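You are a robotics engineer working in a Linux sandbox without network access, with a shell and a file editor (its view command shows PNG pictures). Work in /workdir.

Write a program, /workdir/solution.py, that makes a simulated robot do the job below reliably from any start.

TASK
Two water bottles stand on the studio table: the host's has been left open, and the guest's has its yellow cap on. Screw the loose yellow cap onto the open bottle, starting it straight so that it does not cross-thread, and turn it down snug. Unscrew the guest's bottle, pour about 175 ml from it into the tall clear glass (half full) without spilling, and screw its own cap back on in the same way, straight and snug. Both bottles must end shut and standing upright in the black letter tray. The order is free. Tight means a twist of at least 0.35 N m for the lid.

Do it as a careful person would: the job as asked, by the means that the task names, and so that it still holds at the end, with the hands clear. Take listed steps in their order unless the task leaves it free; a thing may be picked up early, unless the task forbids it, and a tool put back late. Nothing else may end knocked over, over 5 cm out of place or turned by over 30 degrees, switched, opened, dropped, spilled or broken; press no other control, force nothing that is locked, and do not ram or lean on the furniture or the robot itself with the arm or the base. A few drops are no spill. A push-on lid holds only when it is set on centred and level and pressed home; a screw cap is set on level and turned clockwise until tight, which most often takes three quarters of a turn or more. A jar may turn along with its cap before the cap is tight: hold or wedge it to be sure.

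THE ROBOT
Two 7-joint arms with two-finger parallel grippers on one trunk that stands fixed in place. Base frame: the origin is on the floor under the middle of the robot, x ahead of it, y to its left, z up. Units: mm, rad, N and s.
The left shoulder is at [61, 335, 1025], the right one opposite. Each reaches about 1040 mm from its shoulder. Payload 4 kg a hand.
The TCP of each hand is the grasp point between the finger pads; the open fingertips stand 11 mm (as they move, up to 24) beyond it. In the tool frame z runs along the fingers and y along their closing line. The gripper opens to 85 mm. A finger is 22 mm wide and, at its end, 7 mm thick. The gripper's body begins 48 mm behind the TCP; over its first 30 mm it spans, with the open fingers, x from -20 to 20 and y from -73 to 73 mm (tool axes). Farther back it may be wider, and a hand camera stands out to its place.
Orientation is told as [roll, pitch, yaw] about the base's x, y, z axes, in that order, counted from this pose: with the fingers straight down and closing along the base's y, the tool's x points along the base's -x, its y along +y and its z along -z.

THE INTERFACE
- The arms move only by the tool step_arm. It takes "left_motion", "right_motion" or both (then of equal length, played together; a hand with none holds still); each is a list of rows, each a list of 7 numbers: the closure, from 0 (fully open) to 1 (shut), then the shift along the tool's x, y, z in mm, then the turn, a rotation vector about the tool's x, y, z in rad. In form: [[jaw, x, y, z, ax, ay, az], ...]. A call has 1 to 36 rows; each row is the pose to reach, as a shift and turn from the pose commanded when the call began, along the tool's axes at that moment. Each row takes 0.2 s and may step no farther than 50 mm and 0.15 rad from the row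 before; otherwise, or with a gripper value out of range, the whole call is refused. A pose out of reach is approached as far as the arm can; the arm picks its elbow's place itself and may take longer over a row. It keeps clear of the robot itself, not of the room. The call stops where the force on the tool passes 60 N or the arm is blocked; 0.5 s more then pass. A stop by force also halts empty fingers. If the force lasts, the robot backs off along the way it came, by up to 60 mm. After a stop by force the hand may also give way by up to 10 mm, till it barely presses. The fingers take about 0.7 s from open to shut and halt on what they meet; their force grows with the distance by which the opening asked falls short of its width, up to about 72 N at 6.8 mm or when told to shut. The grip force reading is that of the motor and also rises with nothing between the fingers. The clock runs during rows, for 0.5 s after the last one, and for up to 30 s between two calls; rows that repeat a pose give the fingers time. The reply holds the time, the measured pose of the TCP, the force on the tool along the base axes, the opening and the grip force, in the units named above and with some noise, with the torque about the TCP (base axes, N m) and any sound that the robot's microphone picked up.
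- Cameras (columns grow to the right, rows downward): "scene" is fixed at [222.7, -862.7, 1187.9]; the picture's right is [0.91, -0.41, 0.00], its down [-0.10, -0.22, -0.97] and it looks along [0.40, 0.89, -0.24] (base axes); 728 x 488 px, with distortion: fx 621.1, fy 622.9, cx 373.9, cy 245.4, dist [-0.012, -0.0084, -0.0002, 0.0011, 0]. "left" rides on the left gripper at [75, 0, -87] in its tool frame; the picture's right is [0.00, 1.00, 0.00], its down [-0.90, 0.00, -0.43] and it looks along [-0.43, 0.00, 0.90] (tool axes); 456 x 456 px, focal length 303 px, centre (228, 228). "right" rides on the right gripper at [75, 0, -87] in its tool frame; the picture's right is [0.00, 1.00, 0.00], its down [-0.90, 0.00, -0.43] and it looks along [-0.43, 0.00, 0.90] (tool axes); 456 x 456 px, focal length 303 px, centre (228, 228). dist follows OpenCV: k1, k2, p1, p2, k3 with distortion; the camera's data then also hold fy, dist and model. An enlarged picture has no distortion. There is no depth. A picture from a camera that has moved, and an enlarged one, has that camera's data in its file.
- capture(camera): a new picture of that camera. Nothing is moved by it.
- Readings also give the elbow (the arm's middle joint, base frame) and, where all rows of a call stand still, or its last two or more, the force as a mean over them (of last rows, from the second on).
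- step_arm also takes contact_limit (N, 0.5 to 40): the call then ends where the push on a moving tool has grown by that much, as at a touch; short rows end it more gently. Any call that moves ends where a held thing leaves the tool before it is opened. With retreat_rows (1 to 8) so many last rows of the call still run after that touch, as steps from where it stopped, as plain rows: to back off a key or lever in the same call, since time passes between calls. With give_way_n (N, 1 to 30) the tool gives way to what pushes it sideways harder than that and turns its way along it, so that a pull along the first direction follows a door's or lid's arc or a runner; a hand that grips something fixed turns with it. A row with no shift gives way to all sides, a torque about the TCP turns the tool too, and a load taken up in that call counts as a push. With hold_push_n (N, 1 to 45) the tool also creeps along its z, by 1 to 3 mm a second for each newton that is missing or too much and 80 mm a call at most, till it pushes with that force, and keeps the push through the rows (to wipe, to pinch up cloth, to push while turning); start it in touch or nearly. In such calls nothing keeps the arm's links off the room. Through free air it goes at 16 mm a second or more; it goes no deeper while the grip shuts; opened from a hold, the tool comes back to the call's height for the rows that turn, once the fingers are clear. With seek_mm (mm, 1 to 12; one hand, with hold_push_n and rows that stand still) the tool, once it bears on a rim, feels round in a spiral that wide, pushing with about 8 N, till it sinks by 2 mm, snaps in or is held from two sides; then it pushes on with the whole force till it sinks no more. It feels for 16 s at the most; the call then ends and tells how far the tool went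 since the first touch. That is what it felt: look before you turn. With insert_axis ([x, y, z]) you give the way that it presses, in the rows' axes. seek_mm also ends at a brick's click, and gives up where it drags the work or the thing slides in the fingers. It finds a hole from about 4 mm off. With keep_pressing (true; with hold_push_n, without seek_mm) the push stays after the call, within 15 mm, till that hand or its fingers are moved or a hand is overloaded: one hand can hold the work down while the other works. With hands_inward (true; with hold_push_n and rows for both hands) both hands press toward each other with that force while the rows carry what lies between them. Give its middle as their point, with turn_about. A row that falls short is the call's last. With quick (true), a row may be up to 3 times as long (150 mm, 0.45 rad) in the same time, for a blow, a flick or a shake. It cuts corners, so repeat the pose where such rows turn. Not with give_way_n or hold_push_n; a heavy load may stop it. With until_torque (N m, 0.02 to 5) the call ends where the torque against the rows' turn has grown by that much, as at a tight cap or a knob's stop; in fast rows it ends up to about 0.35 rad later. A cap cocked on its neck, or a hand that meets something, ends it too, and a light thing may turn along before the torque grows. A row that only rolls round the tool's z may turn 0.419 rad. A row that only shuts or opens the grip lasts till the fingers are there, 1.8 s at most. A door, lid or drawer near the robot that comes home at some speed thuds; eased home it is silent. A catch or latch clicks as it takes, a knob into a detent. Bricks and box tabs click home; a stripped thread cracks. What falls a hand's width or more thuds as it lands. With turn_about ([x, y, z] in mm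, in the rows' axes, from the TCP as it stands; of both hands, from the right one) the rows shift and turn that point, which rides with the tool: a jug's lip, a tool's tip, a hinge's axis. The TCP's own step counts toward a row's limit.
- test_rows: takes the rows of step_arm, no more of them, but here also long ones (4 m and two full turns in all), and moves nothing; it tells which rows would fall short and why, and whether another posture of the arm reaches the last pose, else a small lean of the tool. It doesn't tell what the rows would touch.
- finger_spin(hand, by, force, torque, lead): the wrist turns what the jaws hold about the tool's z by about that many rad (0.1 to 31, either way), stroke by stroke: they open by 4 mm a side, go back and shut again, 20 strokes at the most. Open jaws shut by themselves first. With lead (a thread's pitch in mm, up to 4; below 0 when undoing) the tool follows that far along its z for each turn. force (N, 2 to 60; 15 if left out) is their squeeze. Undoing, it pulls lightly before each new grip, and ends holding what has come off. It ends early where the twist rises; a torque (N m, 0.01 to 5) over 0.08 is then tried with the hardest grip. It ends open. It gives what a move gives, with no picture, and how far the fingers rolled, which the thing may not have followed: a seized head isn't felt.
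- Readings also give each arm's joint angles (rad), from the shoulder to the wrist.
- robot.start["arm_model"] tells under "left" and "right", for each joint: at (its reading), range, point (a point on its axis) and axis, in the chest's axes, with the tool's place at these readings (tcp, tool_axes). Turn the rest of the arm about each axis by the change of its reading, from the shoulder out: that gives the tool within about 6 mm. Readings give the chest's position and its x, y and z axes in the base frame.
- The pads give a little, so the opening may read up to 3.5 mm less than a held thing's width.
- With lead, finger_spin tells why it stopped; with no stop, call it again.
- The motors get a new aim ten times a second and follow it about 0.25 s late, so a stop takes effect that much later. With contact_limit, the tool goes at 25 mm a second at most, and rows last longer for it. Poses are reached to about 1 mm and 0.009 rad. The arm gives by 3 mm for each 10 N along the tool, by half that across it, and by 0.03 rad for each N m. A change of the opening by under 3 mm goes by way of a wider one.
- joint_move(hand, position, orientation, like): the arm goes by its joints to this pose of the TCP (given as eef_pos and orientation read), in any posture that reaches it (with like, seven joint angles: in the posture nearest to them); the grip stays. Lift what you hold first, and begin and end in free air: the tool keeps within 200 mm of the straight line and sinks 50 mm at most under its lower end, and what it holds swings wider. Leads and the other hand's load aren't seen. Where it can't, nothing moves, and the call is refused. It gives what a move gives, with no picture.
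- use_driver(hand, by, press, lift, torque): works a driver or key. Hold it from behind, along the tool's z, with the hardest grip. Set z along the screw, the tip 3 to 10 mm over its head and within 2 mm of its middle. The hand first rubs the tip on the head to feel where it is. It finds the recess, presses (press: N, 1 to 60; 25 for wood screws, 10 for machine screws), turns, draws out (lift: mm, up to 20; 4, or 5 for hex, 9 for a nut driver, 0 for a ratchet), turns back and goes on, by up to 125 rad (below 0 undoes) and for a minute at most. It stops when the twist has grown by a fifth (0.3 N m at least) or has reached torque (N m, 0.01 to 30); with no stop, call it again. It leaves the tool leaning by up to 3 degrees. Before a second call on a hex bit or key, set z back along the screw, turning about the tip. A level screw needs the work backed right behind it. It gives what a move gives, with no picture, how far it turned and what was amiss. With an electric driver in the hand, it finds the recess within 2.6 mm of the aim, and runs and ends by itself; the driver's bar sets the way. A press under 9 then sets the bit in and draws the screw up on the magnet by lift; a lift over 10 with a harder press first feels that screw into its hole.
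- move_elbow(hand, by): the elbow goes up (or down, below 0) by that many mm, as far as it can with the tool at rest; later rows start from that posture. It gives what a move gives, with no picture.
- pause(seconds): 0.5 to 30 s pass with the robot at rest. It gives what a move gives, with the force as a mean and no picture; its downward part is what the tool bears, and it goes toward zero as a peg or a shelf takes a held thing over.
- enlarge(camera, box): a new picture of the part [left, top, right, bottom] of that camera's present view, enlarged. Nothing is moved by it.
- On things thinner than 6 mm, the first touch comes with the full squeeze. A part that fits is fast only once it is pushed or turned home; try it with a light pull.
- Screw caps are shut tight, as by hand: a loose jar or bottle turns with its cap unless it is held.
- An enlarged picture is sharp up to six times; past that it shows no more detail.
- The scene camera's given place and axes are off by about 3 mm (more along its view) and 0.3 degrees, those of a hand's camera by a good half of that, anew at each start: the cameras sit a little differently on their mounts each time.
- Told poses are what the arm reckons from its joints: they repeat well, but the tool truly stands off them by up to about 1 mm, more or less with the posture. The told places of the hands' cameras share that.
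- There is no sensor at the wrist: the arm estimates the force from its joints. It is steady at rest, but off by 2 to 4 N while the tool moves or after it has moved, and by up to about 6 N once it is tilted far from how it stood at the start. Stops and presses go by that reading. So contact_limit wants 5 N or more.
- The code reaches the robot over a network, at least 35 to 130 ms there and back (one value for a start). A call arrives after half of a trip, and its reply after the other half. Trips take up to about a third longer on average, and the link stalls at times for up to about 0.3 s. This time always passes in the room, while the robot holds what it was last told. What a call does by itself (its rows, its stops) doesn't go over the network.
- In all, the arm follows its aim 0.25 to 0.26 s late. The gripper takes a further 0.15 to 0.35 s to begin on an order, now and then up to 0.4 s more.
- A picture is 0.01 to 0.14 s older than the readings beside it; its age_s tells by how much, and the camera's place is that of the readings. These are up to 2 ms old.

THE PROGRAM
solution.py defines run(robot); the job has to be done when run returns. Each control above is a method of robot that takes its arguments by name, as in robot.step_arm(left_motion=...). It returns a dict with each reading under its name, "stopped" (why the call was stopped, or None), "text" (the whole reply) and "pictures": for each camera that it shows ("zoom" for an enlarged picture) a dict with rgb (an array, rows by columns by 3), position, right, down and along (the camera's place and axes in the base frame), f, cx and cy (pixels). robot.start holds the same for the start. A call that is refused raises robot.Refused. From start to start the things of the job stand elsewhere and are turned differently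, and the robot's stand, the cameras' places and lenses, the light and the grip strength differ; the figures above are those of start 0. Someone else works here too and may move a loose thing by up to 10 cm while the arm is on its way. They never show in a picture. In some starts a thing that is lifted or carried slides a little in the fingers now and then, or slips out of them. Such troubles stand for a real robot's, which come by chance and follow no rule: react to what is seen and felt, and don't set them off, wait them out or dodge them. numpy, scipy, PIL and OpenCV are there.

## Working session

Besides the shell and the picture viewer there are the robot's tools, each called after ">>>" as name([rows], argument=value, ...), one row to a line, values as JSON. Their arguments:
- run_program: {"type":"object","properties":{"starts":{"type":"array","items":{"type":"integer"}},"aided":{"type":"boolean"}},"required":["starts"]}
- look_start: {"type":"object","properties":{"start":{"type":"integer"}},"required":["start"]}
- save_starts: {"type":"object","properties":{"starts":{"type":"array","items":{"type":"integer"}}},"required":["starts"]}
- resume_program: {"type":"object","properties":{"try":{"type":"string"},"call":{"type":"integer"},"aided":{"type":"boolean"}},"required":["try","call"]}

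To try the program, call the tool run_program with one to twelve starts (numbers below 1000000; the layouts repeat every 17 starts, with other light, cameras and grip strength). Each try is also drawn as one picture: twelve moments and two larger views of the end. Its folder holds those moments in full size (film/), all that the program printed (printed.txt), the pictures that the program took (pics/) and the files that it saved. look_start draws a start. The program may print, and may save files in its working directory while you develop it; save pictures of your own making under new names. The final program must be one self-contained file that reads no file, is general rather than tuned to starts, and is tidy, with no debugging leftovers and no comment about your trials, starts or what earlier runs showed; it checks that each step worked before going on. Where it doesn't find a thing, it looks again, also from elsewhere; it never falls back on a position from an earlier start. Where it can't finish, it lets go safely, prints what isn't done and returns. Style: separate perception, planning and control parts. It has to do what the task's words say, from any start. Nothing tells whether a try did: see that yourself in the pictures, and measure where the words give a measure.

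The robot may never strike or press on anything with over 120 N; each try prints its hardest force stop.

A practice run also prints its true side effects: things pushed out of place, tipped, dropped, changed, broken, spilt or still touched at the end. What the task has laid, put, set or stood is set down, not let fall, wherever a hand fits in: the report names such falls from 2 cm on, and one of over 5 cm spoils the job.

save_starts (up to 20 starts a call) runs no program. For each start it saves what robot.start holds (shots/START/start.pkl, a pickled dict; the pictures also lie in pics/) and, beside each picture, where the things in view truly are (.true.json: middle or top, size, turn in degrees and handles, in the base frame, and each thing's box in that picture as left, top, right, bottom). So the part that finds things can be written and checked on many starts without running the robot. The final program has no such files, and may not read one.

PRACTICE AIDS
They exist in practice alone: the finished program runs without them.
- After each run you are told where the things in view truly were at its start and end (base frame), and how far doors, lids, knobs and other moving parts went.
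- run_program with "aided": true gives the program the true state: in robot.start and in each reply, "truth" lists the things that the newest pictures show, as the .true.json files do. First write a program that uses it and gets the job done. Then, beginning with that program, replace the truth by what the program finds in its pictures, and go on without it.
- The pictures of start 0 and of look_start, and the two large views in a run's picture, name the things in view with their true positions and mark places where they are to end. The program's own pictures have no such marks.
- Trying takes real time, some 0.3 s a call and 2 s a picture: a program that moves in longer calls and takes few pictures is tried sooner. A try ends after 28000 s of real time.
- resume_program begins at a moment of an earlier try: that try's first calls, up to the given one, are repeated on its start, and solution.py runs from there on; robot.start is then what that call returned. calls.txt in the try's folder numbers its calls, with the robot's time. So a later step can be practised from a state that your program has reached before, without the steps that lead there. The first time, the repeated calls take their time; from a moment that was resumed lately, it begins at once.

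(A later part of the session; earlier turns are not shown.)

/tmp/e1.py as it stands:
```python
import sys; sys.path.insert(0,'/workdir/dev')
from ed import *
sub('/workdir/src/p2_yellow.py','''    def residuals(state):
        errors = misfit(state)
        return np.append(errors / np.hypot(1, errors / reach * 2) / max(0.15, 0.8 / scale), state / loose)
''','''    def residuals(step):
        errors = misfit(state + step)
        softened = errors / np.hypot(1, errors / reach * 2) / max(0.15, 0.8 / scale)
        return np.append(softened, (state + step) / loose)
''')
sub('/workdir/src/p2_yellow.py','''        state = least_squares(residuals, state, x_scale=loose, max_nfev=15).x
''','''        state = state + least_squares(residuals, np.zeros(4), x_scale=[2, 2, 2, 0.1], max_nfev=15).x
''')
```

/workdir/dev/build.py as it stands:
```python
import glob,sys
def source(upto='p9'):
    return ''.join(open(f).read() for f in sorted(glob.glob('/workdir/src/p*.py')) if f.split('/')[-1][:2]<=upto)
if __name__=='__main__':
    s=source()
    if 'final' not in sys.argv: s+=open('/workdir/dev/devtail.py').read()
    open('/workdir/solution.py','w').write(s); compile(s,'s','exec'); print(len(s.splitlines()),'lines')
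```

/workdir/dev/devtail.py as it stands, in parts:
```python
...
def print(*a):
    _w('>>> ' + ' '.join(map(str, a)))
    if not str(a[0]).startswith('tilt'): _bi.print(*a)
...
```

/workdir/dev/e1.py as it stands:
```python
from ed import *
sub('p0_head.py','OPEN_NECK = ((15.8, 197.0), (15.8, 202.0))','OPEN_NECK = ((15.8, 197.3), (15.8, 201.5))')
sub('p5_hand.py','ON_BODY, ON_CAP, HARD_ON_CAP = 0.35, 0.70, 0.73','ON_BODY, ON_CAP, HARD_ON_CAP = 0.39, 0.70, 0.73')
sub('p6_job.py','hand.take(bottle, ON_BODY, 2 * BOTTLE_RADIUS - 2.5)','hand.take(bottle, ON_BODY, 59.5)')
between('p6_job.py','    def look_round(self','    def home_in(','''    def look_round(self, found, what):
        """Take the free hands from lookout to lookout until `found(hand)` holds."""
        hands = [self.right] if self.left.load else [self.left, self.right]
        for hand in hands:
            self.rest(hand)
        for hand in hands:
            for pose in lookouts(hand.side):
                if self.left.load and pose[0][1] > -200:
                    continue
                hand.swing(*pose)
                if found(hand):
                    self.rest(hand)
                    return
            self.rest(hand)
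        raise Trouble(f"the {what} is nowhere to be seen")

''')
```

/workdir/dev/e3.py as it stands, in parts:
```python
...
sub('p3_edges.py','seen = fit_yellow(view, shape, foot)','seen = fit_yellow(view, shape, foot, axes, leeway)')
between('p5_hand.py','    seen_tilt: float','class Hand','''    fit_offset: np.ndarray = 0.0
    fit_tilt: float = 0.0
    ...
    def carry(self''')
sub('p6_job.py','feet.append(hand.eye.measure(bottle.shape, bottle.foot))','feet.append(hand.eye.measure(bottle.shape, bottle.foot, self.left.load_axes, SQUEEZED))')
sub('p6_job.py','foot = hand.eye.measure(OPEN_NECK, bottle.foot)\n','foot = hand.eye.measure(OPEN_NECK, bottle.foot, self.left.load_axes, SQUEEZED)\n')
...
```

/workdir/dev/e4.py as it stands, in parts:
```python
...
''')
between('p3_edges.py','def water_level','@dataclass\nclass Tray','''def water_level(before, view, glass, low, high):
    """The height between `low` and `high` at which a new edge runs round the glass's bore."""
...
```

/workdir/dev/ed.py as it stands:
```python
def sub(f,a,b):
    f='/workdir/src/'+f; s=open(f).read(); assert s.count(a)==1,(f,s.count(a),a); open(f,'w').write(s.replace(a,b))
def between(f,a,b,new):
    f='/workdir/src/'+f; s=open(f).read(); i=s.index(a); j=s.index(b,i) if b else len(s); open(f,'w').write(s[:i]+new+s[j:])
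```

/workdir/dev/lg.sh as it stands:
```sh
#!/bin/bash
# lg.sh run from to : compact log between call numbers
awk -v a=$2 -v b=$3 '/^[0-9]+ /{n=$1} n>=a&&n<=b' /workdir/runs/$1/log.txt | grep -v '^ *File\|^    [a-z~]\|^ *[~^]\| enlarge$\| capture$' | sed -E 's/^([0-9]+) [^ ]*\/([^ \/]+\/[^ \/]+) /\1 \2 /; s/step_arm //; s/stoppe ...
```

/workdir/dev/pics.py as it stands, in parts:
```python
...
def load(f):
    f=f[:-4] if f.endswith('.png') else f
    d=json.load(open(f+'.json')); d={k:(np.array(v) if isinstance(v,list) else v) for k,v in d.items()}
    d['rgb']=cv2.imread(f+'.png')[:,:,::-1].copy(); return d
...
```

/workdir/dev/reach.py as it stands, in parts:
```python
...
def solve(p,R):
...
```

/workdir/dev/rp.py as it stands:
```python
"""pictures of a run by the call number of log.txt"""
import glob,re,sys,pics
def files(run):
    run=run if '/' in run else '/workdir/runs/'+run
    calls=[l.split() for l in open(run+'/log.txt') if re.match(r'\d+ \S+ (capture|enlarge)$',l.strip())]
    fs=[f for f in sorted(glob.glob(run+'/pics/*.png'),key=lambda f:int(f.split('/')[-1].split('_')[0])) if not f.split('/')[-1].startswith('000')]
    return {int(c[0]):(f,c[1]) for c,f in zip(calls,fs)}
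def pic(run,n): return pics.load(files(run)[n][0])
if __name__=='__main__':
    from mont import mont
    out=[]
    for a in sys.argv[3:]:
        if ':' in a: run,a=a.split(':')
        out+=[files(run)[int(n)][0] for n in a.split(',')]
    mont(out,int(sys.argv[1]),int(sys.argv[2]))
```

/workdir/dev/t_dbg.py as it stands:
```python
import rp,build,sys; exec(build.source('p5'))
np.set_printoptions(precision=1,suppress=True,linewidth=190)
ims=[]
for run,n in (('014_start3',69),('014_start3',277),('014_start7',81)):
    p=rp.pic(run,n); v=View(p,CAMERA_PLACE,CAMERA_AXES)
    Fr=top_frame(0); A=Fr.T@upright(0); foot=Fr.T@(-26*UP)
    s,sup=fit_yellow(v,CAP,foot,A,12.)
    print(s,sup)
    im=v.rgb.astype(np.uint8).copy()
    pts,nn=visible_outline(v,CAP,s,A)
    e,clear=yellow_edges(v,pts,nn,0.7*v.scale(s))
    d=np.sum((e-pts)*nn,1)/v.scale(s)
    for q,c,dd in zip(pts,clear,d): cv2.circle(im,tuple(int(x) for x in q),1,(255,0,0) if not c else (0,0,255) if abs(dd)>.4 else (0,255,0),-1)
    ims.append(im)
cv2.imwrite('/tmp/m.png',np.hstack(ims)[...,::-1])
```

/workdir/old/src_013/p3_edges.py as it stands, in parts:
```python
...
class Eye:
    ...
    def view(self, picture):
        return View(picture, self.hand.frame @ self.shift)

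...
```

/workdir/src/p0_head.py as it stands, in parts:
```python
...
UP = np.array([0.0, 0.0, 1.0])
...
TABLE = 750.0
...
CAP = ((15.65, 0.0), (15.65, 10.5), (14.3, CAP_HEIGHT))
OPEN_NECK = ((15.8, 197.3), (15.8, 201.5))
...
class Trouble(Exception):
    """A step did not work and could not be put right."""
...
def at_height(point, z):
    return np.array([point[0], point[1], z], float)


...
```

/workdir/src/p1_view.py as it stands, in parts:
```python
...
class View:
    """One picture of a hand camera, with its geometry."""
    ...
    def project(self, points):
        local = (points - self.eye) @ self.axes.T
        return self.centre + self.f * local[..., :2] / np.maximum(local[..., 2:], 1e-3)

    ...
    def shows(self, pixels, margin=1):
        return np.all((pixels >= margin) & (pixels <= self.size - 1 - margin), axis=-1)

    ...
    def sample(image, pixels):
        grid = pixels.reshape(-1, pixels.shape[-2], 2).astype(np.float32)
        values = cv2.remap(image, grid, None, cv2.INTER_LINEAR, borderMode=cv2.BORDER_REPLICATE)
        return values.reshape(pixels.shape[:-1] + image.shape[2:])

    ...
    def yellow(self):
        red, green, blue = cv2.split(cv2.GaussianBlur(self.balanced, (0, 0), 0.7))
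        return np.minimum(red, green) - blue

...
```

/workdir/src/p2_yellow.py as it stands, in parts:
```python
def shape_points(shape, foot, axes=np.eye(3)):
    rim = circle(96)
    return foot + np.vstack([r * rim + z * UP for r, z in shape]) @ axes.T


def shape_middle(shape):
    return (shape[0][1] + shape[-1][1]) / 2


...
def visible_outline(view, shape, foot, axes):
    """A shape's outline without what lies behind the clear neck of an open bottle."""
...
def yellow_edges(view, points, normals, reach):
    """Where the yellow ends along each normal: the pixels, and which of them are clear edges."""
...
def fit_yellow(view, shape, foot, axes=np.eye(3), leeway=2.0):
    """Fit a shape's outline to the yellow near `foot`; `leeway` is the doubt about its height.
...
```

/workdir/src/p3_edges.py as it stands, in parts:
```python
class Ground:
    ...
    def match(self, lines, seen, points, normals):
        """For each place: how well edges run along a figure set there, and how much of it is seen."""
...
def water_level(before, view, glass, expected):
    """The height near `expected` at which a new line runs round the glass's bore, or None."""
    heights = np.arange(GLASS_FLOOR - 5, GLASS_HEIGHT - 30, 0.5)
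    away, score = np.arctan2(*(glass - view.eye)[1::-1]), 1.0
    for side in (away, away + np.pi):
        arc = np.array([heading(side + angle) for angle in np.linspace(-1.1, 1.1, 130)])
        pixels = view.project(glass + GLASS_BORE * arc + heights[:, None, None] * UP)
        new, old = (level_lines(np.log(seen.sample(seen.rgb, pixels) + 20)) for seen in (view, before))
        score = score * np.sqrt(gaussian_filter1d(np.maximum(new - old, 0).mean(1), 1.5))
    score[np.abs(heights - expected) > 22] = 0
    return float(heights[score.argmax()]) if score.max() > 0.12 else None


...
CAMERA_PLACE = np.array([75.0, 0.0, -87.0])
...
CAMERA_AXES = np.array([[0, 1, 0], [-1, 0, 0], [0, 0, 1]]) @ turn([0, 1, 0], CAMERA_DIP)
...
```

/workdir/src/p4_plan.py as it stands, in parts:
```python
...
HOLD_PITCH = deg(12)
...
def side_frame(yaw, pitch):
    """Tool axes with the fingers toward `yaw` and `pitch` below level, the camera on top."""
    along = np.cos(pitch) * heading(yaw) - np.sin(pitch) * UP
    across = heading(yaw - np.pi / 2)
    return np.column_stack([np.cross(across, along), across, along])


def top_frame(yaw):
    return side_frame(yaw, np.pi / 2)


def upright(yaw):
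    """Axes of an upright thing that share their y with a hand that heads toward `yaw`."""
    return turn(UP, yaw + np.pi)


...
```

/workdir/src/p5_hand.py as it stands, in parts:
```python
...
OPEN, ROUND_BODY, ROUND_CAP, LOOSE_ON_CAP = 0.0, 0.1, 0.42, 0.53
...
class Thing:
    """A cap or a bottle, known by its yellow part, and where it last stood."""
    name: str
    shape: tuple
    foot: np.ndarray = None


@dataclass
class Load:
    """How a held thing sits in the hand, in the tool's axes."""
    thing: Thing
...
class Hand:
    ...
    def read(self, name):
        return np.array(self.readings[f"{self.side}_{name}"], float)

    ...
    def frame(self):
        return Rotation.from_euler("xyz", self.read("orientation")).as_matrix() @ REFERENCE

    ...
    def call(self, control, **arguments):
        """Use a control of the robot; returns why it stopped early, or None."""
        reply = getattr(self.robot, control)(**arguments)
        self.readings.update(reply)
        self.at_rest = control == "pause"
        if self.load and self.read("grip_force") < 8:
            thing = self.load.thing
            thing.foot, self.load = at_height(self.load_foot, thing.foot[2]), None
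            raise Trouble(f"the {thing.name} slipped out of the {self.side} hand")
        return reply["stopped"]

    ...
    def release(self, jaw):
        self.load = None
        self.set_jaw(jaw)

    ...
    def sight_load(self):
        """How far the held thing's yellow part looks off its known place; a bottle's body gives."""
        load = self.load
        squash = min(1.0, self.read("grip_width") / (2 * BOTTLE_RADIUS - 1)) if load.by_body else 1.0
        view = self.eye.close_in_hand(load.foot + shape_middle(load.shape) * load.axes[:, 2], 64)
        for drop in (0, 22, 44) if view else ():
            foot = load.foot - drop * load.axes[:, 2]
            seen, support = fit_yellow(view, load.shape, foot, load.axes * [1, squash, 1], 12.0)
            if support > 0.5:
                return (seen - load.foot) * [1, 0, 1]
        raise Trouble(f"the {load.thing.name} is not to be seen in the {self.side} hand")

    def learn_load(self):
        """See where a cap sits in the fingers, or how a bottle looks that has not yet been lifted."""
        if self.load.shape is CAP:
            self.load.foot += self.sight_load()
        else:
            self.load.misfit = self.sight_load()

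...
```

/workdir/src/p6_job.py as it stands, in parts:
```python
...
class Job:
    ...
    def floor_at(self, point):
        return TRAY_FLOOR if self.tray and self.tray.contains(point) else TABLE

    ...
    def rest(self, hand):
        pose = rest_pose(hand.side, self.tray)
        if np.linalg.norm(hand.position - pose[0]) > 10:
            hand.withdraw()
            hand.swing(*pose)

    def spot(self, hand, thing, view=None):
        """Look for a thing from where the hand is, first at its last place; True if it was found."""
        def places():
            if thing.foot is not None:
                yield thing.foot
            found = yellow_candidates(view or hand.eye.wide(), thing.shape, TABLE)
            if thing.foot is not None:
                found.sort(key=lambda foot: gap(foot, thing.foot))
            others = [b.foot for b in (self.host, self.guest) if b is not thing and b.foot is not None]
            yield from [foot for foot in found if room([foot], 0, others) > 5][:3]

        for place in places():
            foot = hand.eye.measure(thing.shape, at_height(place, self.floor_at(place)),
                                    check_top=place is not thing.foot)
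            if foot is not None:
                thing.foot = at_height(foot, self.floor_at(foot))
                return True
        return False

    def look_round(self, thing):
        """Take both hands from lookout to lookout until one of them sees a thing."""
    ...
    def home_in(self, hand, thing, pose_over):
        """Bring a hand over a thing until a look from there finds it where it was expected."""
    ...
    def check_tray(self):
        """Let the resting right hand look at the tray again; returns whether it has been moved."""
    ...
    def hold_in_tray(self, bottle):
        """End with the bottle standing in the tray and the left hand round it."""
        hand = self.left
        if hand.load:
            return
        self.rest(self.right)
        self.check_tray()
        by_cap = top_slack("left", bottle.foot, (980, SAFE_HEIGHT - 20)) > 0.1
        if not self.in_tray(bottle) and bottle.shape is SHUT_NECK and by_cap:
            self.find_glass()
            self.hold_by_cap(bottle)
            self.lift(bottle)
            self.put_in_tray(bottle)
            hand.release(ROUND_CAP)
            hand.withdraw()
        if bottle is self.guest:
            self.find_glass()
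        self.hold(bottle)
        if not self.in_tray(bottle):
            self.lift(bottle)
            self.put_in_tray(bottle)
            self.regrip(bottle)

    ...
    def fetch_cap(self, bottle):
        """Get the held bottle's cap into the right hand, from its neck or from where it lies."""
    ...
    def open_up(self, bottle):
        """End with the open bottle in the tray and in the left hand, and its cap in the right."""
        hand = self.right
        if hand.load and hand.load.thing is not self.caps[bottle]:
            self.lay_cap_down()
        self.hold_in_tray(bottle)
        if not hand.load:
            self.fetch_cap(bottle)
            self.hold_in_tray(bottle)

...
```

```bash
cd /workdir/dev && sed -i "s#'/workdir/src/p2_yellow.py'#'p2_yellow.py'#" /tmp/e1.py && python3 /tmp/e1.py && python3 t_dbg.py && cat > t_inhand2.py <<'EOF'
import rp,build,glob,sys,re,time; exec(build.source('p5'))
np.set_printoptions(precision=1,suppress=True,linewidth=190)
rng=np.random.default_rng(0)
res={True:[],False:[]}
t0=time.time();cnt=0
for run in sys.argv[1:]:
    F=rp.files(run); T=open(f'/workdir/runs/{run}/log.txt').read().splitlines()
    for i,l in enumerate(T):
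        m=re.match(r'(\d+) \S*sight_load\S* enlarge',l)
        if not m: continue
        n=int(m[1]); nx=[x for x in T[i+1:i+6] if 'fit_yellow' in x][0]
        body=nx.split()[1]=='2'
        if nx.split()[1]=='5': continue
        v=View(rp.pic(run,n),CAMERA_PLACE,CAMERA_AXES)
        Fr=side_frame(0,HOLD_PITCH) if body else top_frame(0); A=Fr.T@upright(0); foot=Fr.T@(-(115 if body else 26)*UP)
        w=[float(x) for k in T[:i][::-1] for x in re.findall(r' L p\[[^\]]*\] F\[[^\]]*\] \S+ w(\S+)',k)][0]
        sq=min(1,w/63) if body else 1; sh=OPEN_NECK if body else CAP
        out=[]
        for k in range(7):
            d=np.array([rng.uniform(-5,5),0,rng.uniform(-7,7)]) if k else np.zeros(3)
            out.append(fit_yellow(v,sh,foot+A@d,A*[1,sq,1],12.)); cnt+=1
        b=max(out,key=lambda o:o[1])
        for s,sup in out: res[body].append((np.linalg.norm(s-b[0]),sup))
        print(run[4:],n,'B' if body else 'C',(b[0]-foot)@A,' '.join(f'{np.linalg.norm(s-b[0]):.1f}/{sup:.2f}' for s,sup in out)) if min(o[1] for o in out)<(.7 if body else .55) else 0
for body in res:
    r=np.array(res[body]); good=r[:,0]<(2.5 if body else .7)
    print(body,len(r),'good',good.mean(),np.percentile(r[good,1],[0,2,10,50])*100,'bad',np.percentile(r[~good,1],[50,90,100])*100 if (~good).any() else '')
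print((time.time()-t0)/cnt)
EOF
python3 t_inhand2.py 014_start3 014_start5 014_start6 014_start7 014_start8 014_start13
```

```text
[ 1.4  0.  26.2] 0.6083333333333333
[ 2.2 -0.  22.3] 0.5916666666666667
[-0.3 -1.8 19.4] 0.625
start3 31 B [ 1.1 -0.1  1.6] 0.5/0.82 0.5/0.82 2.7/0.22 0.0/0.86 0.0/0.87 0.0/0.86 2.1/0.23
start3 33 B [ 1.2 -0.   1.6] 0.0/0.84 2.2/0.24 2.2/0.24 0.0/0.85 0.6/0.81 0.6/0.81 0.0/0.85
start3 37 B [ 1.4 -0.1  1.6] 0.4/0.83 0.4/0.84 0.0/0.86 0.0/0.85 0.4/0.84 1.3/0.69 0.4/0.82
start3 91 B [ 2.8 -0.2  1.7] 0.0/0.84 2.0/0.60 0.0/0.84 0.1/0.84 0.0/0.84 0.0/0.84 0.0/0.84
start3 218 B [0.3 0.6 0.5] 0.0/0.93 0.0/0.93 2.1/0.42 0.0/0.93 2.0/0.45 0.0/0.93 0.0/0.93
start3 239 B [0.4 0.6 0.5] 0.0/0.92 5.4/0.84 2.0/0.34 5.5/0.85 5.4/0.82 5.4/0.82 5.4/0.82
start3 269 B [-1.1  0.7  1.6] 0.0/0.84 0.0/0.84 0.0/0.84 2.2/0.22 0.0/0.84 0.0/0.84 0.0/0.84
start5 37 B [0.1 1.7 0.2] 0.0/0.98 2.1/0.46 2.1/0.46 0.0/0.98 0.0/0.98 0.0/0.98 0.0/0.98
start5 52 B [ 2.9  1.8 -0.5] 0.0/0.96 0.0/0.96 0.0/0.96 0.0/0.96 0.0/0.96 0.0/0.96 2.0/0.66
start5 182 B [-0.4  1.9 -0.7] 0.0/0.98 0.0/0.98 0.0/0.98 0.0/0.98 0.0/0.98 2.0/0.48 0.0/0.98
start5 197 B [ 5.3  1.8 -4.3] 0.0/1.00 2.4/0.28 0.0/1.00 0.0/1.00 2.4/0.28 0.0/1.00 0.0/1.00
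start5 208 B [ 5.3  1.8 -4.3] 4.1/0.82 6.5/0.29 4.0/0.77 0.0/0.96 6.6/0.29 0.0/0.96 4.0/0.79
start5 213 B [ 5.3  1.8 -4.3] 4.6/0.83 0.0/0.95 0.0/0.95 7.0/0.29 0.0/0.95 0.0/0.95 3.0/0.81
start5 224 B [ 5.1  1.7 -4.4] 0.0/1.00 0.0/1.00 0.0/1.00 0.0/1.00 1.4/0.39 0.0/1.00 0.0/1.00
start5 229 B [ 5.3  1.7 -4.3] 0.0/1.00 0.0/1.00 8.9/0.30 2.5/0.42 0.0/1.00 0.0/1.00 5.4/0.27
start6 72 C [ 0.6  0.5 -1.7] 3.3/0.44 0.0/0.66 7.7/0.58 3.3/0.45 0.0/0.66 0.0/0.66 0.0/0.66
start6 145 B [ 0.5  0.3 -0.7] 0.0/0.96 0.0/0.96 0.0/0.96 0.1/0.96 1.0/0.41 0.0/0.96 0.0/0.96
start6 172 B [-0.8  0.4 -1. ] 0.0/0.84 0.0/0.84 9.8/0.48 0.0/0.84 0.0/0.84 0.0/0.84 0.0/0.84
start6 184 B [-0.7  0.5 -0.9] 0.0/0.95 0.0/0.95 0.0/0.96 0.0/0.96 0.0/0.96 2.1/0.32 0.0/0.95
start6 206 B [-0.9  0.5 -0.9] 0.0/0.95 2.2/0.32 0.0/0.95 0.0/0.95 0.0/0.95 0.0/0.95 0.0/0.95
start6 211 B [-1.1  0.5 -0.9] 0.1/0.80 0.1/0.79 0.0/0.81 0.1/0.80 9.8/0.37 0.0/0.80 0.0/0.80
start7 38 B [ 0.1  1.1 -0.7] 0.0/0.95 0.0/0.96 2.1/0.46 0.0/0.95 0.0/0.95 0.0/0.95 0.0/0.95
start7 194 B [ 7.8  1.1 -8.3] 1.7/0.35 0.0/1.00 0.0/1.00 0.0/1.00 0.0/1.00 0.0/1.00 1.7/0.36
start7 224 B [0.4 1.6 1.1] 0.0/0.90 0.0/0.90 0.0/0.90 0.0/0.91 0.0/0.90 0.0/0.91 2.0/0.48
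start7 227 B [0.2 1.6 1. ] 0.0/0.84 1.7/0.73 0.0/0.84 0.0/0.84 0.0/0.84 2.1/0.46 0.0/0.84
start7 245 B [0.3 1.6 1.1] 0.0/0.88 0.0/0.88 2.6/0.68 0.0/0.86 2.0/0.34 0.0/0.86 0.0/0.86
start7 266 B [-0.5  1.7  1. ] 0.0/0.81 0.0/0.81 0.0/0.80 0.1/0.80 0.0/0.80 6.1/0.61 0.0/0.80
start7 275 B [0.3 1.3 0.9] 0.0/0.93 0.0/0.93 0.0/0.93 2.0/0.45 0.0/0.93 0.0/0.93 0.0/0.93
start8 38 B [-0.2 -2.5  0.4] 0.0/0.88 0.0/0.88 1.0/0.75 0.0/0.89 1.8/0.46 0.0/0.88 6.1/0.63
start8 144 B [ 0.1 -2.   1.3] 0.0/0.81 0.0/0.81 0.0/0.81 0.0/0.81 0.0/0.81 0.2/0.69 0.1/0.81
start8 168 B [-1.4 -2.4  0.8] 0.0/0.87 0.0/0.91 0.0/0.90 0.0/0.87 2.2/0.41 0.0/0.87 0.0/0.91
start8 171 B [-10.8  -6.7  -2.2] 0.0/0.30 0.0/0.30 5.9/0.29 0.0/0.29 0.0/0.31 0.0/0.31 6.5/0.30
start8 191 B [ 0.3 -1.4  0.7] 0.0/0.93 1.8/0.73 1.0/0.34 2.2/0.42 0.1/0.88 0.0/0.93 0.0/0.94
start8 198 B [-0.1 -1.4  0.8] 0.0/0.92 0.0/0.92 0.0/0.92 0.0/0.92 0.0/0.92 0.0/0.92 2.2/0.42
start8 201 B [-0.1 -1.4  0.8] 0.0/0.93 2.2/0.43 0.0/0.93 0.0/0.92 0.0/0.93 0.0/0.93 0.0/0.93
start8 205 B [ 0.1 -1.4  0.8] 0.0/0.93 0.0/0.93 0.0/0.93 0.0/0.93 2.2/0.42 1.9/0.61 0.0/0.93
start8 240 B [-0.  -1.4  0.8] 0.0/0.92 0.0/0.93 0.0/0.92 2.2/0.42 2.2/0.42 0.0/0.92 0.0/0.92
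start13 36 B [-0.3 -0.5 -0.1] 0.0/0.93 0.0/0.93 0.0/0.94 0.0/0.93 0.0/0.94 12.4/0.54 0.0/0.93
start13 40 B [-0.1 -0.6 -0. ] 0.0/0.94 1.9/0.68 0.0/0.94 0.0/0.94 0.0/0.95 0.0/0.94 0.0/0.94
start13 49 B [ 1.2 -0.7  0.4] 0.0/0.93 0.0/0.93 0.0/0.92 2.0/0.39 1.6/0.75 2.0/0.41 0.0/0.93
start13 72 C [-0.5 -0.1  2.3] 0.0/0.63 7.5/0.47 0.0/0.63 0.0/0.63 0.0/0.63 0.0/0.63 0.0/0.63
start13 74 C [-0.5 -0.1  2.3] 0.0/0.65 0.0/0.65 0.0/0.65 0.0/0.65 0.0/0.65 0.0/0.65 7.8/0.48
start13 145 B [ 0.7 -0.6 -0.3] 0.1/0.90 0.1/0.90 0.1/0.90 2.1/0.33 0.5/0.77 0.0/0.93 0.1/0.90
start13 172 B [ 2.  -0.4  0.6] 0.0/0.89 1.9/0.56 0.1/0.87 0.0/0.89 0.0/0.89 0.0/0.89 1.1/0.74
start13 176 B [ 1.8 -0.4  0.5] 0.0/0.87 0.0/0.87 1.8/0.55 0.1/0.83 1.8/0.44 1.6/0.69 1.8/0.55
start13 184 B [ 2.  -0.4  0.6] 3.8/0.82 0.0/0.86 0.0/0.86 0.0/0.86 1.6/0.39 0.0/0.86 3.8/0.84
start13 212 B [ 2.1 -0.3  0.6] 0.0/0.86 2.0/0.49 1.6/0.43 0.0/0.87 0.0/0.86 0.0/0.86 1.6/0.42
start13 221 B [-0.2 -0.6 -0.1] 0.0/0.89 1.9/0.50 0.0/0.93 0.0/0.91 0.1/0.89 0.1/0.89 0.0/0.91
True 651 good 0.9201228878648233 [21.7 32.1 72.6 90.7] bad [80.6 85.4 87.2]
False 308 good 0.9090909090909091 [59.2 60.  60.8 63.3] bad [56.2 59.2 59.2]
0.08105270308175351
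```

```bash
cd /workdir/dev && cp ../src/p2_yellow.py /tmp/p2_old.py && cat > /tmp/e1.py <<'EOF'
import sys; sys.path.insert(0,'/workdir/dev')
from ed import *
between('p2_yellow.py','def rough_shift','def yellow_edges','''def rough_shifts(view, shape, foot, axes, reach):
    """For each of some zooms, the shift in the shape's axes that lays its outline best on the yellow."""
    centre = foot + shape_middle(shape) * axes[:, 2]
    scale = view.scale(centre)
    points, normals = visible_outline(view, shape, foot, axes)
    down, across = np.gradient(cv2.GaussianBlur(view.yellow, (0, 0), max(1.0, 0.45 * scale)))
    slopes = np.dstack([across, down])
    steps = np.arange(-reach, reach + 0.1, 0.7) * scale
    shifts = np.stack(np.meshgrid(steps, steps), -1).reshape(-1, 1, 2)
    middle = view.project(centre)
    for zoom in (0.9, 0.95, 1.0, 1.05, 1.1):
        pixels = middle + zoom * (points - middle) + shifts
        fall = -np.sum(view.sample(slopes, pixels) * normals, -1) * view.shows(pixels)
        shift = shifts[np.tanh(fall * scale / 60).mean(1).argmax(), 0]
        moved = view.eye + (centre + shift @ view.axes[:2] / scale - view.eye) / zoom
        yield np.linalg.solve(axes, moved - centre)


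''')
between('p2_yellow.py','def fit_yellow','def yellow_candidates','''def refine_fit(view, shape, foot, axes, shift, leeway):
    """Fit a shifted shape to the edges next to it; returns a merit, the foot and its support."""
    def placed(state):
        return foot + axes @ state[:3]

    def misfit(state):
        pixels = view.project(shape_points(shape, placed(state), axes))
        return ((pixels @ normals.T).max(0) - np.sum(edges * normals, 1)) / scale + state[3]

    def residuals(step):
        errors = misfit(state + step)
        softened = errors / np.hypot(1, errors / reach * 2) / max(0.15, 0.8 / scale)
        return np.append(softened, (state + step) / loose)

    scale = view.scale(foot + shape_middle(shape) * axes[:, 2])
    state = np.append(shift, 0.0)   # the shift, and how much the edges make the shape look smaller
    loose = np.array([50, 50, leeway, 0.04 + 0.2 / scale])
    for reach in (1.6, 1.0, 0.7):
        points, normals = visible_outline(view, shape, placed(state), axes)
        edges, clear = yellow_edges(view, points, normals, max(2.0, reach * scale))
        if clear.sum() < 20:
            return 0.0, foot, 0.0
        edges, normals = edges[clear], normals[clear]
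        state = state + least_squares(residuals, np.zeros(4), x_scale=[2, 2, 2, 0.1], max_nfev=15).x
    errors = np.abs(misfit(state)) / max(0.4, 1.5 / scale)
    share = (abs(state[3]) < 0.5) / max(view.shows(points, 2).sum(), 35)
    merit = share * np.exp(-2 * errors ** 2).sum() - 0.004 * np.sum((state / loose) ** 2)
    return merit, placed(state), share * np.sum(errors < 1)


def fit_yellow(view, shape, foot, axes=np.eye(3), leeway=2.0):
    """Fit a shape's outline to the yellow near `foot`; `leeway` is the doubt about its height.

    Returns the fitted foot and its support: the share of the outline that lies on edges.
    """
    fits = [refine_fit(view, shape, foot, axes, shift, leeway)
            for shift in rough_shifts(view, shape, foot, axes, 14)]
    return max(fits, key=lambda fit: fit[0])[1:]


''')
EOF
python3 /tmp/e1.py; python3 t_inhand2.py 014_start3 014_start5 014_start6 014_start7 014_start8 014_start13
```

```text
start3 91 B [ 2.7 -0.3  1.7] 0.1/0.84 1.2/0.69 0.1/0.84 0.2/0.84 0.1/0.84 0.0/0.85 0.1/0.84
start3 218 B [0.3 0.6 0.5] 0.0/0.93 0.0/0.93 0.0/0.93 0.1/0.93 2.0/0.45 0.0/0.93 0.1/0.92
start5 52 B [ 2.9  1.8 -0.5] 0.2/0.96 0.0/0.96 0.2/0.96 0.2/0.95 0.0/0.96 0.2/0.95 2.0/0.68
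start5 197 B [ 5.3  1.8 -4.3] 0.0/1.00 2.4/0.28 0.0/1.00 0.0/1.00 2.4/0.28 0.0/1.00 0.0/1.00
start5 208 B [ 5.3  1.8 -4.3] 0.0/0.96 2.1/0.31 0.0/0.96 0.0/0.96 2.1/0.30 0.0/0.96 0.0/0.96
start5 224 B [ 5.1  1.7 -4.4] 0.0/1.00 0.0/1.00 0.0/1.00 0.0/1.00 1.4/0.39 0.0/1.00 0.0/1.00
start5 229 B [ 5.3  1.7 -4.3] 0.0/1.00 0.0/1.00 4.7/0.51 2.5/0.42 0.0/1.00 0.0/1.00 8.6/0.60
start6 172 B [-0.8  0.4 -1. ] 0.0/0.84 0.0/0.83 16.8/0.53 0.0/0.84 0.0/0.84 0.0/0.84 0.0/0.84
start6 206 B [-0.8  0.5 -0.9] 0.1/0.95 2.2/0.32 0.0/0.95 0.0/0.95 0.1/0.95 0.1/0.95 0.0/0.96
start6 211 B [-1.2  0.4 -0.9] 0.2/0.80 0.2/0.80 0.0/0.81 0.3/0.79 17.4/0.55 0.1/0.80 0.2/0.80
start7 194 B [ 7.8  1.1 -8.3] 1.7/0.35 0.0/1.00 0.0/1.00 0.0/1.00 0.0/1.00 0.0/1.00 0.0/1.00
start8 168 B [-1.4 -2.4  0.8] 0.0/0.88 0.0/0.91 0.0/0.90 0.0/0.87 8.8/0.69 0.0/0.87 0.1/0.90
start8 171 B [11.4 -9.2  0.9] 2.5/0.31 22.6/0.33 28.4/0.30 0.0/0.45 3.3/0.31 22.6/0.31 28.2/0.32
start8 205 B [ 0.1 -1.4  0.8] 0.0/0.93 0.0/0.93 0.0/0.93 0.0/0.93 0.0/0.92 1.9/0.61 0.0/0.93
start13 172 B [ 1.9 -0.4  0.6] 0.0/0.90 1.9/0.56 0.1/0.88 0.1/0.88 0.1/0.88 0.0/0.89 0.1/0.89
start13 176 B [ 1.8 -0.4  0.5] 0.0/0.87 0.0/0.87 1.5/0.73 0.0/0.86 0.0/0.85 0.0/0.86 1.8/0.55
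start13 212 B [ 2.  -0.3  0.6] 0.1/0.86 2.0/0.50 0.0/0.86 0.0/0.87 0.0/0.87 0.0/0.88 0.0/0.85
start13 221 B [-0.4 -0.6 -0.1] 0.0/0.90 1.9/0.54 0.0/0.93 0.0/0.91 0.0/0.89 0.0/0.89 0.1/0.93
True 651 good 0.9523809523809523 [28.2 54.2 83.3 91.8] bad [72.8 90.4 91.6]
False 308 good 1.0 [59.2 60.  60.8 63.3] bad 
0.17961269697879478
```

```bash
cd /workdir/dev && for r in 014_start3 014_start5 014_start6 014_start7 014_start8 014_start13; do awk '/sight_load/{n=$1; f=1; next} f&&/fit_yellow 5/{printf "%s:%s ", n, $NF; f=0} /^[0-9]+ /{f=0}' ../runs/$r/log.txt; done; echo; ./lg.sh 014_start3 66 112 | cut -c1-170 | head -70
```

```text
169:0.63 171:0.63 176:0.62 133:0.65 135:0.64 140:0.64 120:0.62 122:0.63 127:0.62 136:0.65 138:0.66 143:0.66 119:0.65 121:0.64 126:0.66 120:0.62 122:0.62 127:0.62 
66 creep/feel R p[499.9 -319.9 776.1] F[0 1 -2] Mz0.15 w49.2 g0 t111/211
67 take/set_jaw R p[500.6 -319.4 776.1] F[1 1 -2] Mz0.05 w31.6 g68 t113/216
   TRUE lid [500.0, -320.0, 757.0] tilt 0 yaw -90.0
68 take/pause pause L p[620.2 -150.4 869.3] F[0 1 5] Mz-0.14 w57.6 g44 R p[500.6 -319.4 776.1] F[0 1 -2] Mz0.02 w31.6 g68 t114/219
   fit_yellow 3 [-0.5 -0.0 26.1] d[-0.0 -0.0 0.0] sup 0.55
70 pick_cap/go R p[500.6 -319.5 791.4] F[0 0 -2] Mz0.01 w31.6 g68 t115/222
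   TRUE lid [500.0, -320.0, 772.0] tilt 0 yaw -90.0
   fit_yellow 3 [-0.5 -0.0 26.1] d[-0.0 -0.0 0.0] sup 0.57
72 withdraw/go R p[501.3 -319.6 920.2] F[-1 0 2] Mz0.21 w24.8 g0 t118/230 STOP r11 the held thing left the tool; the commanded pose is now the measured one
   TRUE lid [532.0, -320.0, 756.0] tilt 0 yaw -97.0
>>> Trouble: the host's cap slipped out of the right hand.
73 release/set_jaw R p[500.5 -320.0 917.5] F[-0 -0 -1] Mz0.13 w40.0 g0 t119/234
   TRUE water bottle [621.0, -150.0, 860.0] tilt 0 yaw 33.0
74 withdraw/go R p[500.0 -320.4 1100.2] F[-0 0 -1] Mz0.20 w40.0 g0 t121/238
75 swing/try_swing joint_move R p[319.6 -299.8 1289.7] F[-0 -0 -2] Mz0.14 w40.0 g0 t126/248
76 feel_down/feel L p[620.2 -150.4 869.3] F[1 0 4] Mz0.04 w57.6 g43 t127/252 STOP r4 the force on the tool changed by as much as was asked; the commanded pose now lies on
77 feel_down/feel L p[620.2 -150.4 869.3] F[-0 0 5] Mz0.12 w57.2 g43 t129/255 STOP r6 the force on the tool changed by as much as was asked; the commanded pose now lies o
78 release/set_jaw L p[620.2 -150.4 869.1] F[-0 1 4] Mz-0.03 w84.8 g0 t130/258
79 withdraw/go L p[563.3 -101.9 869.8] F[-1 0 2] Mz0.06 w84.8 g0 t131/260
80 withdraw/go L p[562.8 -101.4 1099.5] F[0 -1 2] Mz0.04 w84.8 g0 t133/263
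   locate_tray [570.0 -47.5 750.0] 0.0
   cheapest hold the bottle: -0.6981317007977318
82 swing/try_swing joint_move L p[562.7 -101.5 1100.3] F[-1 -0 4] Mz-0.02 w84.8 g0 t136/268
83 settle/pause pause L p[562.9 -101.3 1100.2] F[-1 -0 5] Mz0.20 w84.8 g0 R p[319.7 -299.9 1289.6] F[-1 -0 -1] Mz0.25 w40.0 g0 t137/269
   fit_yellow 2 [621.7 -152.1 751.1] d[1.7 -2.3 -2.9] sup 1.00
85 hold/go L p[563.9 -104.7 893.9] F[-1 1 2] Mz-0.02 w84.8 g0 t139/274
86 settle/pause pause L p[563.9 -104.7 894.3] F[-0 2 2] Mz-0.10 w84.8 g0 R p[319.7 -299.9 1289.6] F[-1 -0 -2] Mz0.18 w40.0 g0 t140/275
   fit_yellow 2 [622.9 -152.5 754.7] d[1.2 -0.4 0.7] sup 1.00
88 creep/feel L p[622.1 -152.5 867.9] F[-1 1 3] Mz-0.08 w84.8 g0 t144/283
89 take/set_jaw L p[622.2 -152.5 869.3] F[-2 2 7] Mz-0.08 w57.2 g50 t146/286
   TRUE water bottle [621.0, -151.0, 861.0] tilt 0 yaw 33.0
90 take/pause pause L p[622.2 -152.6 869.3] F[-2 3 7] Mz-0.11 w57.6 g44 R p[319.6 -299.8 1289.6] F[-1 -0 -2] Mz0.10 w40.0 g0 t148/288
   fit_yellow 2 [-111.5 0.3 20.6] d[1.2 0.3 -3.7] sup 0.83
92 release/set_jaw R p[319.5 -299.8 1289.7] F[-1 -0 -2] Mz0.07 w50.0 g0 t149/291
93 swing/try_swing joint_move R p[623.3 -152.4 1052.7] F[-1 0 -1] Mz0.20 w50.0 g0 t161/315
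94 release/set_jaw L p[622.3 -152.6 868.0] F[-2 1 2] Mz-0.05 w76.8 g0 t162/319
95 settle/pause pause L p[622.3 -152.6 868.3] F[-1 1 2] Mz0.00 w76.8 g0 R p[623.1 -152.4 1052.8] F[-1 0 -0] Mz0.15 w50.0 g0 t163/320
   fit_yellow 2 [620.6 -151.3 753.9] d[-2.3 1.2 -0.1] sup 0.97
98 take/set_jaw L p[622.1 -152.5 868.4] F[-2 0 4] Mz0.22 w57.2 g51 t165/327
   TRUE water bottle [621.0, -152.0, 860.0] tilt 0 yaw 34.0
99 take/pause pause L p[622.2 -152.6 868.4] F[-2 0 4] Mz0.14 w57.2 g43 R p[623.1 -152.3 1052.8] F[-1 1 -0] Mz0.13 w50.0 g0 t166/329
100 withdraw/go R p[622.9 -152.8 1100.1] F[0 -0 -1] Mz0.28 w50.0 g0 t167/331
   cheapest reach the cap: -0.22707245804207987
101 swing/try_swing joint_move R p[501.6 -319.9 1100.1] F[0 0 -1] Mz0.30 w50.0 g0 t175/349
102 settle/pause pause L p[622.2 -152.6 868.4] F[-2 -1 2] Mz0.09 w57.2 g43 R p[501.7 -319.8 1099.9] F[0 0 -0] Mz0.31 w50.0 g0 t176/351
   fit_yellow 3 [501.1 -319.7 750.0] d[0.0 0.0 0.0] sup 0.00
   fit_yellow 3 [532.6 -321.5 750.4] d[-2.1 -0.5 0.4] sup 1.00
>>> The host's cap is 31 mm from where it was.
   cheapest reach the cap: 0.028529165900880702
106 swing/try_swing joint_move R p[533.1 -322.1 1100.5] F[-1 0 0] Mz0.04 w50.0 g0 t178/358
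107 settle/pause pause L p[622.1 -152.6 868.4] F[-2 -0 2] Mz0.14 w57.2 g43 R p[532.8 -321.8 1100.4] F[-1 0 -0] Mz0.02 w50.0 g0 t179/360
   fit_yellow 3 [532.5 -321.2 750.2] d[-0.0 0.4 0.2] sup 0.99
109 pick_cap/go R p[531.7 -320.8 815.3] F[-1 -0 -1] Mz0.47 w50.0 g0 t182/366
110 settle/pause pause L p[622.1 -152.6 868.4] F[-2 0 1] Mz0.17 w57.2 g43 R p[531.8 -320.8 815.8] F[-1 -0 -1] Mz0.46 w50.0 g0 t183/369
   fit_yellow 3 [532.6 -319.5 750.6] d[0.0 1.7 0.6] sup 0.98
112 creep/feel R p[532.4 -320.2 775.8] F[-1 -0 0] Mz0.31 w50.0 g0 t185/373
```

```bash
cd /workdir/dev && cat > /tmp/e1.py <<'EOF'
import sys; sys.path.insert(0,'/workdir/dev')
from ed import *
between('p5_hand.py','''        for drop in (0, 22, 44) if view else ():''','''    def learn_load''','''        free = 1.0 if load.by_body else 0.66    # the share of its outline that no pad darkens
        seen, support = None, 0.0
        for drop in (0, 8, -6, 20, 40) if view else ():
            foot = load.foot - drop * load.axes[:, 2]
            fit = fit_yellow(view, load.shape, foot, load.axes * [1, squash, 1], 12.0)
            if fit[1] > support:
                seen, support = fit
            if support > 0.8 * free:
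                break
        if support < 0.62 * free:
            raise Trouble(f"the {load.thing.name} is not to be seen in the {self.side} hand")
        return (seen - load.foot) * [1, 0, 1]

''')
sub('p3_edges.py','''    score[np.abs(heights - expected) > 22] = 0
    return float(heights[score.argmax()]) if score.max() > 0.12 else None
''','''    best = np.argmax(score / (1 + ((heights - expected) / 10) ** 2))
    return float(heights[best]) if score[best] > 0.1 and abs(heights[best] - expected) < 22 else None
''')
sub('p5_hand.py','''    foot: np.ndarray = None


@dataclass
class Load''','''    foot: np.ndarray = None
    lost: bool = False


@dataclass
class Load''')
sub('p5_hand.py','''            thing.foot, self.load = at_height(self.load_foot, thing.foot[2]), None
''','''            thing.foot, thing.lost, self.load = at_height(self.load_foot, TABLE), True, None
''')
sub('p6_job.py','''                thing.foot = at_height(foot, self.floor_at(foot))
                return True
''','''                thing.foot, thing.lost = at_height(foot, self.floor_at(foot)), False
                return True
''')
sub('p6_job.py','''        if hand.load:
            return
        self.rest(self.right)
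        self.check_tray()
''','''        if hand.load:
            return
        self.rest(self.right)
        self.check_tray()
        if bottle.lost:
            self.look_round(bottle)
''')
sub('p6_job.py','''        self.hold_in_tray(bottle)
        if not hand.load:
            self.fetch_cap(bottle)
''','''        if self.caps[bottle].lost:
            self.find_lost_cap(bottle)
        self.hold_in_tray(bottle)
        if not hand.load:
            self.fetch_cap(bottle)
''')
EOF
echo; ./lg.sh 014_start8 160 192 | cut -c1-190 | head -70
```

```text
160 withdraw/go R p[521.2 23.2 1100.5] F[-0 3 1] Mz0.02 w31.6 g52 t282/553
   TRUE lid [521.0, 24.0, 1082.0] tilt 0 yaw 100.0
   fit_yellow 3 [0.8 0.2 24.1] d[0.6 0.2 -1.5] sup 0.64
162 release/set_jaw L p[521.0 24.8 869.0] F[-0 -1 -0] Mz0.32 w77.2 g0 t283/556
   TRUE lid [522.0, 24.0, 1082.0] tilt 0 yaw 100.0
163 regrip/pause pause L p[521.0 24.8 869.0] F[-0 -1 -0] Mz0.32 w77.2 g0 R p[521.3 23.2 1100.3] F[-1 3 1] Mz0.01 w31.6 g53 t284/558
   fit_yellow 2 [522.5 25.4 755.2] d[1.5 2.2 1.2] sup 0.89
165 creep/feel L p[522.6 25.2 868.9] F[-0 -1 0] Mz0.31 w77.2 g0 t285/561
166 take/set_jaw L p[522.1 25.4 869.4] F[-1 -1 3] Mz0.13 w63.2 g54 t287/563
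   TRUE water bottle [523.0, 23.0, 861.0] tilt 0 yaw 163.0
167 take/pause pause L p[522.1 25.5 869.4] F[-1 -1 3] Mz0.13 w63.2 g54 R p[521.2 23.1 1100.3] F[0 2 1] Mz-0.03 w31.6 g53 t288/565
   fit_yellow 2 [-111.6 -1.5 24.3] d[1.3 -1.5 0.5] sup 0.89
169 swing/try_swing joint_move R p[590.2 -184.2 1100.0] F[-2 1 5] Mz-0.37 w31.6 g52 t294/580
   TRUE lid [590.0, -167.0, 1094.0] tilt 73 yaw 1.0
170 lift/carry L p[522.9 26.1 900.4] F[1 -2 -4] Mz0.14 w62.8 g54 t296/585
   TRUE water bottle [523.0, 25.0, 865.0] tilt 1 yaw 162.0
   TRUE lid [590.0, -166.0, 1094.0] tilt 73 yaw 1.0
   fit_yellow 2 [-113.3 -6.5 27.7] d[-0.4 -6.5 3.9] sup 0.30
   fit_yellow 2 [-138.3 -1.2 28.2] d[-3.9 -1.3 -0.1] sup 1.00
>>> The guest's bottle has slid by 27.0 mm.
>>> Trouble: the guest's bottle is sliding out of the left hand.
172 swing/try_swing joint_move R p[320.3 -300.2 1289.8] F[-1 3 4] Mz-0.17 w31.6 g53 t300/596
   TRUE lid [327.0, -293.0, 1274.0] tilt 34 yaw -36.0
173 feel_down/feel L p[522.8 25.0 896.4] F[1 -2 -2] Mz0.13 w62.8 g53 t301/600 STOP r5 the force on the tool changed by as much as was asked; the commanded pose now lies on the row's line, as
   TRUE water bottle [523.0, 24.0, 861.0] tilt 0 yaw 162.0
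   TRUE lid [327.0, -292.0, 1274.0] tilt 34 yaw -36.0
174 feel_down/feel L p[522.7 25.3 896.4] F[-0 -3 -1] Mz0.16 w62.8 g54 t303/604 STOP r6 the force on the tool changed by as much as was asked; the commanded pose now lies on the row's line, a
   TRUE water bottle [523.0, 25.0, 861.0] tilt 0 yaw 162.0
175 release/set_jaw L p[522.8 25.4 894.1] F[1 -2 -2] Mz0.01 w85.2 g0 t305/607
176 withdraw/go L p[496.6 96.2 894.9] F[0 -0 -1] Mz0.11 w85.2 g0 t306/609
177 withdraw/go L p[497.9 95.8 1100.3] F[0 -2 -0] Mz0.08 w85.2 g0 t308/612
   locate_tray [520.0 -52.5 750.0] 0.0
179 swing/try_swing joint_move L p[520.0 441.3 1120.3] F[-1 1 -0] Mz0.09 w85.2 g0 t316/627
180 settle/pause pause L p[520.0 441.2 1120.1] F[-1 1 -0] Mz0.10 w85.2 g0 R p[320.4 -300.1 1289.8] F[-3 2 4] Mz-0.25 w31.6 g53 t317/629
   glass_candidates 0.69[590 441] 0.16[587 501] 0.16[644 470]
   cheapest hold the bottle: -1.2217304763960306
182 swing/try_swing joint_move L p[497.9 92.8 1100.3] F[-1 -1 -0] Mz0.23 w85.2 g0 t326/643
183 settle/pause pause L p[498.0 92.7 1100.3] F[-1 -2 -0] Mz0.27 w85.2 g0 R p[320.4 -300.1 1289.8] F[-1 2 3] Mz-0.11 w31.6 g53 t327/644
   fit_yellow 2 [523.4 24.9 753.0] d[-0.3 2.4 -1.0] sup 1.00
185 hold/go L p[497.6 94.9 893.1] F[1 -0 0] Mz0.23 w85.2 g0 t329/649
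186 settle/pause pause L p[497.6 94.9 893.6] F[1 0 0] Mz0.10 w85.2 g0 R p[320.4 -300.1 1289.8] F[-2 5 4] Mz-0.47 w31.6 g53 t330/650
   fit_yellow 2 [523.4 25.3 754.7] d[-0.1 0.4 0.7] sup 1.00
188 creep/feel L p[523.1 24.8 869.5] F[0 1 -0] Mz0.09 w85.2 g0 t334/658
189 take/set_jaw L p[522.7 24.7 869.7] F[-1 1 1] Mz0.05 w62.8 g53 t336/662
190 take/pause pause L p[522.8 24.7 869.7] F[-1 1 1] Mz0.00 w62.8 g53 R p[320.4 -300.1 1289.8] F[-2 3 3] Mz-0.19 w31.6 g52 t337/663
   fit_yellow 2 [-112.2 -2.1 22.3] d[1.2 -2.1 -0.7] sup 0.91
192 release/set_jaw L p[523.3 25.3 869.6] F[-0 1 -1] Mz0.09 w77.2 g0 t338/667
   TRUE water bottle [523.0, 24.0, 860.0] tilt 0 yaw 162.0
```

```bash
cd /workdir/dev && python3 - <<'EOF'
s=open('/tmp/e1.py').read()
i=s.index("sub('p6_job.py','''        self.hold_in_tray(bottle)\n        if not hand.load:\n            self.fetch_cap")
s=s[:i]+'''
sub('p6_job.py',"""        hand.release(ROUND_CAP)
        self.home_in(hand, cap, lambda foot: (""","""        hand.release(ROUND_CAP)
        if cap.lost and not self.spot(hand, cap):
            self.look_round(cap)
        self.home_in(hand, cap, lambda foot: (""")
sub('p5_hand.py',"""        foot = self.frame.T @ (thing.foot - self.position) * [1, 0, 1]
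""","""        foot, thing.lost = self.frame.T @ (thing.foot - self.position) * [1, 0, 1], False
""")
'''
open('/tmp/e1.py','w').write(s)
EOF
python3 /tmp/e1.py && python3 build.py && grep -n "thing.foot\[2\]\|foot\[2\]" ../src/p5* ../src/p6* | head -30
```

```text
1686 lines
../src/p5_hand.py:288:            if self.feel(*self.pose_for(foot - 9 * UP, self.yaw)) and self.load_foot[2] < foot[2] + 5:
../src/p5_hand.py:289:                self.load.thing.foot = at_height(self.load_foot, foot[2])
../src/p5_hand.py:295:        goal = self.position + (floor - 9 - self.load_foot[2]) * UP
../src/p5_hand.py:298:        if self.load_foot[2] > floor + 45:
../src/p6_job.py:161:        bottle.foot = at_height(foot, bottle.foot[2])
../src/p6_job.py:181:        bottle.foot = at_height(foot, bottle.foot[2])
../src/p6_job.py:250:            hand.feel_down(foot[2])
../src/p6_job.py:271:        hand.eye.place -= [*error, bottle.foot[2] - (first[2] + second[2]) / 2]
../src/p6_job.py:287:        self.cap_place = cap.foot = at_height(foot, cap.foot[2])
../src/p6_job.py:294:            hand.feel_down(cap.foot[2])
../src/p6_job.py:309:        bottle.foot = at_height(self.measure_neck(bottle), bottle.foot[2])
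../src/p6_job.py:320:        cap.foot = at_height(bottle.foot, hand.load_foot[2])
../src/p6_job.py:354:        return self.right.load_foot[2] < bottle.foot[2] + CAP_SEAT + 7
../src/p6_job.py:362:        bottle.foot = at_height(self.measure_neck(bottle), bottle.foot[2])
```

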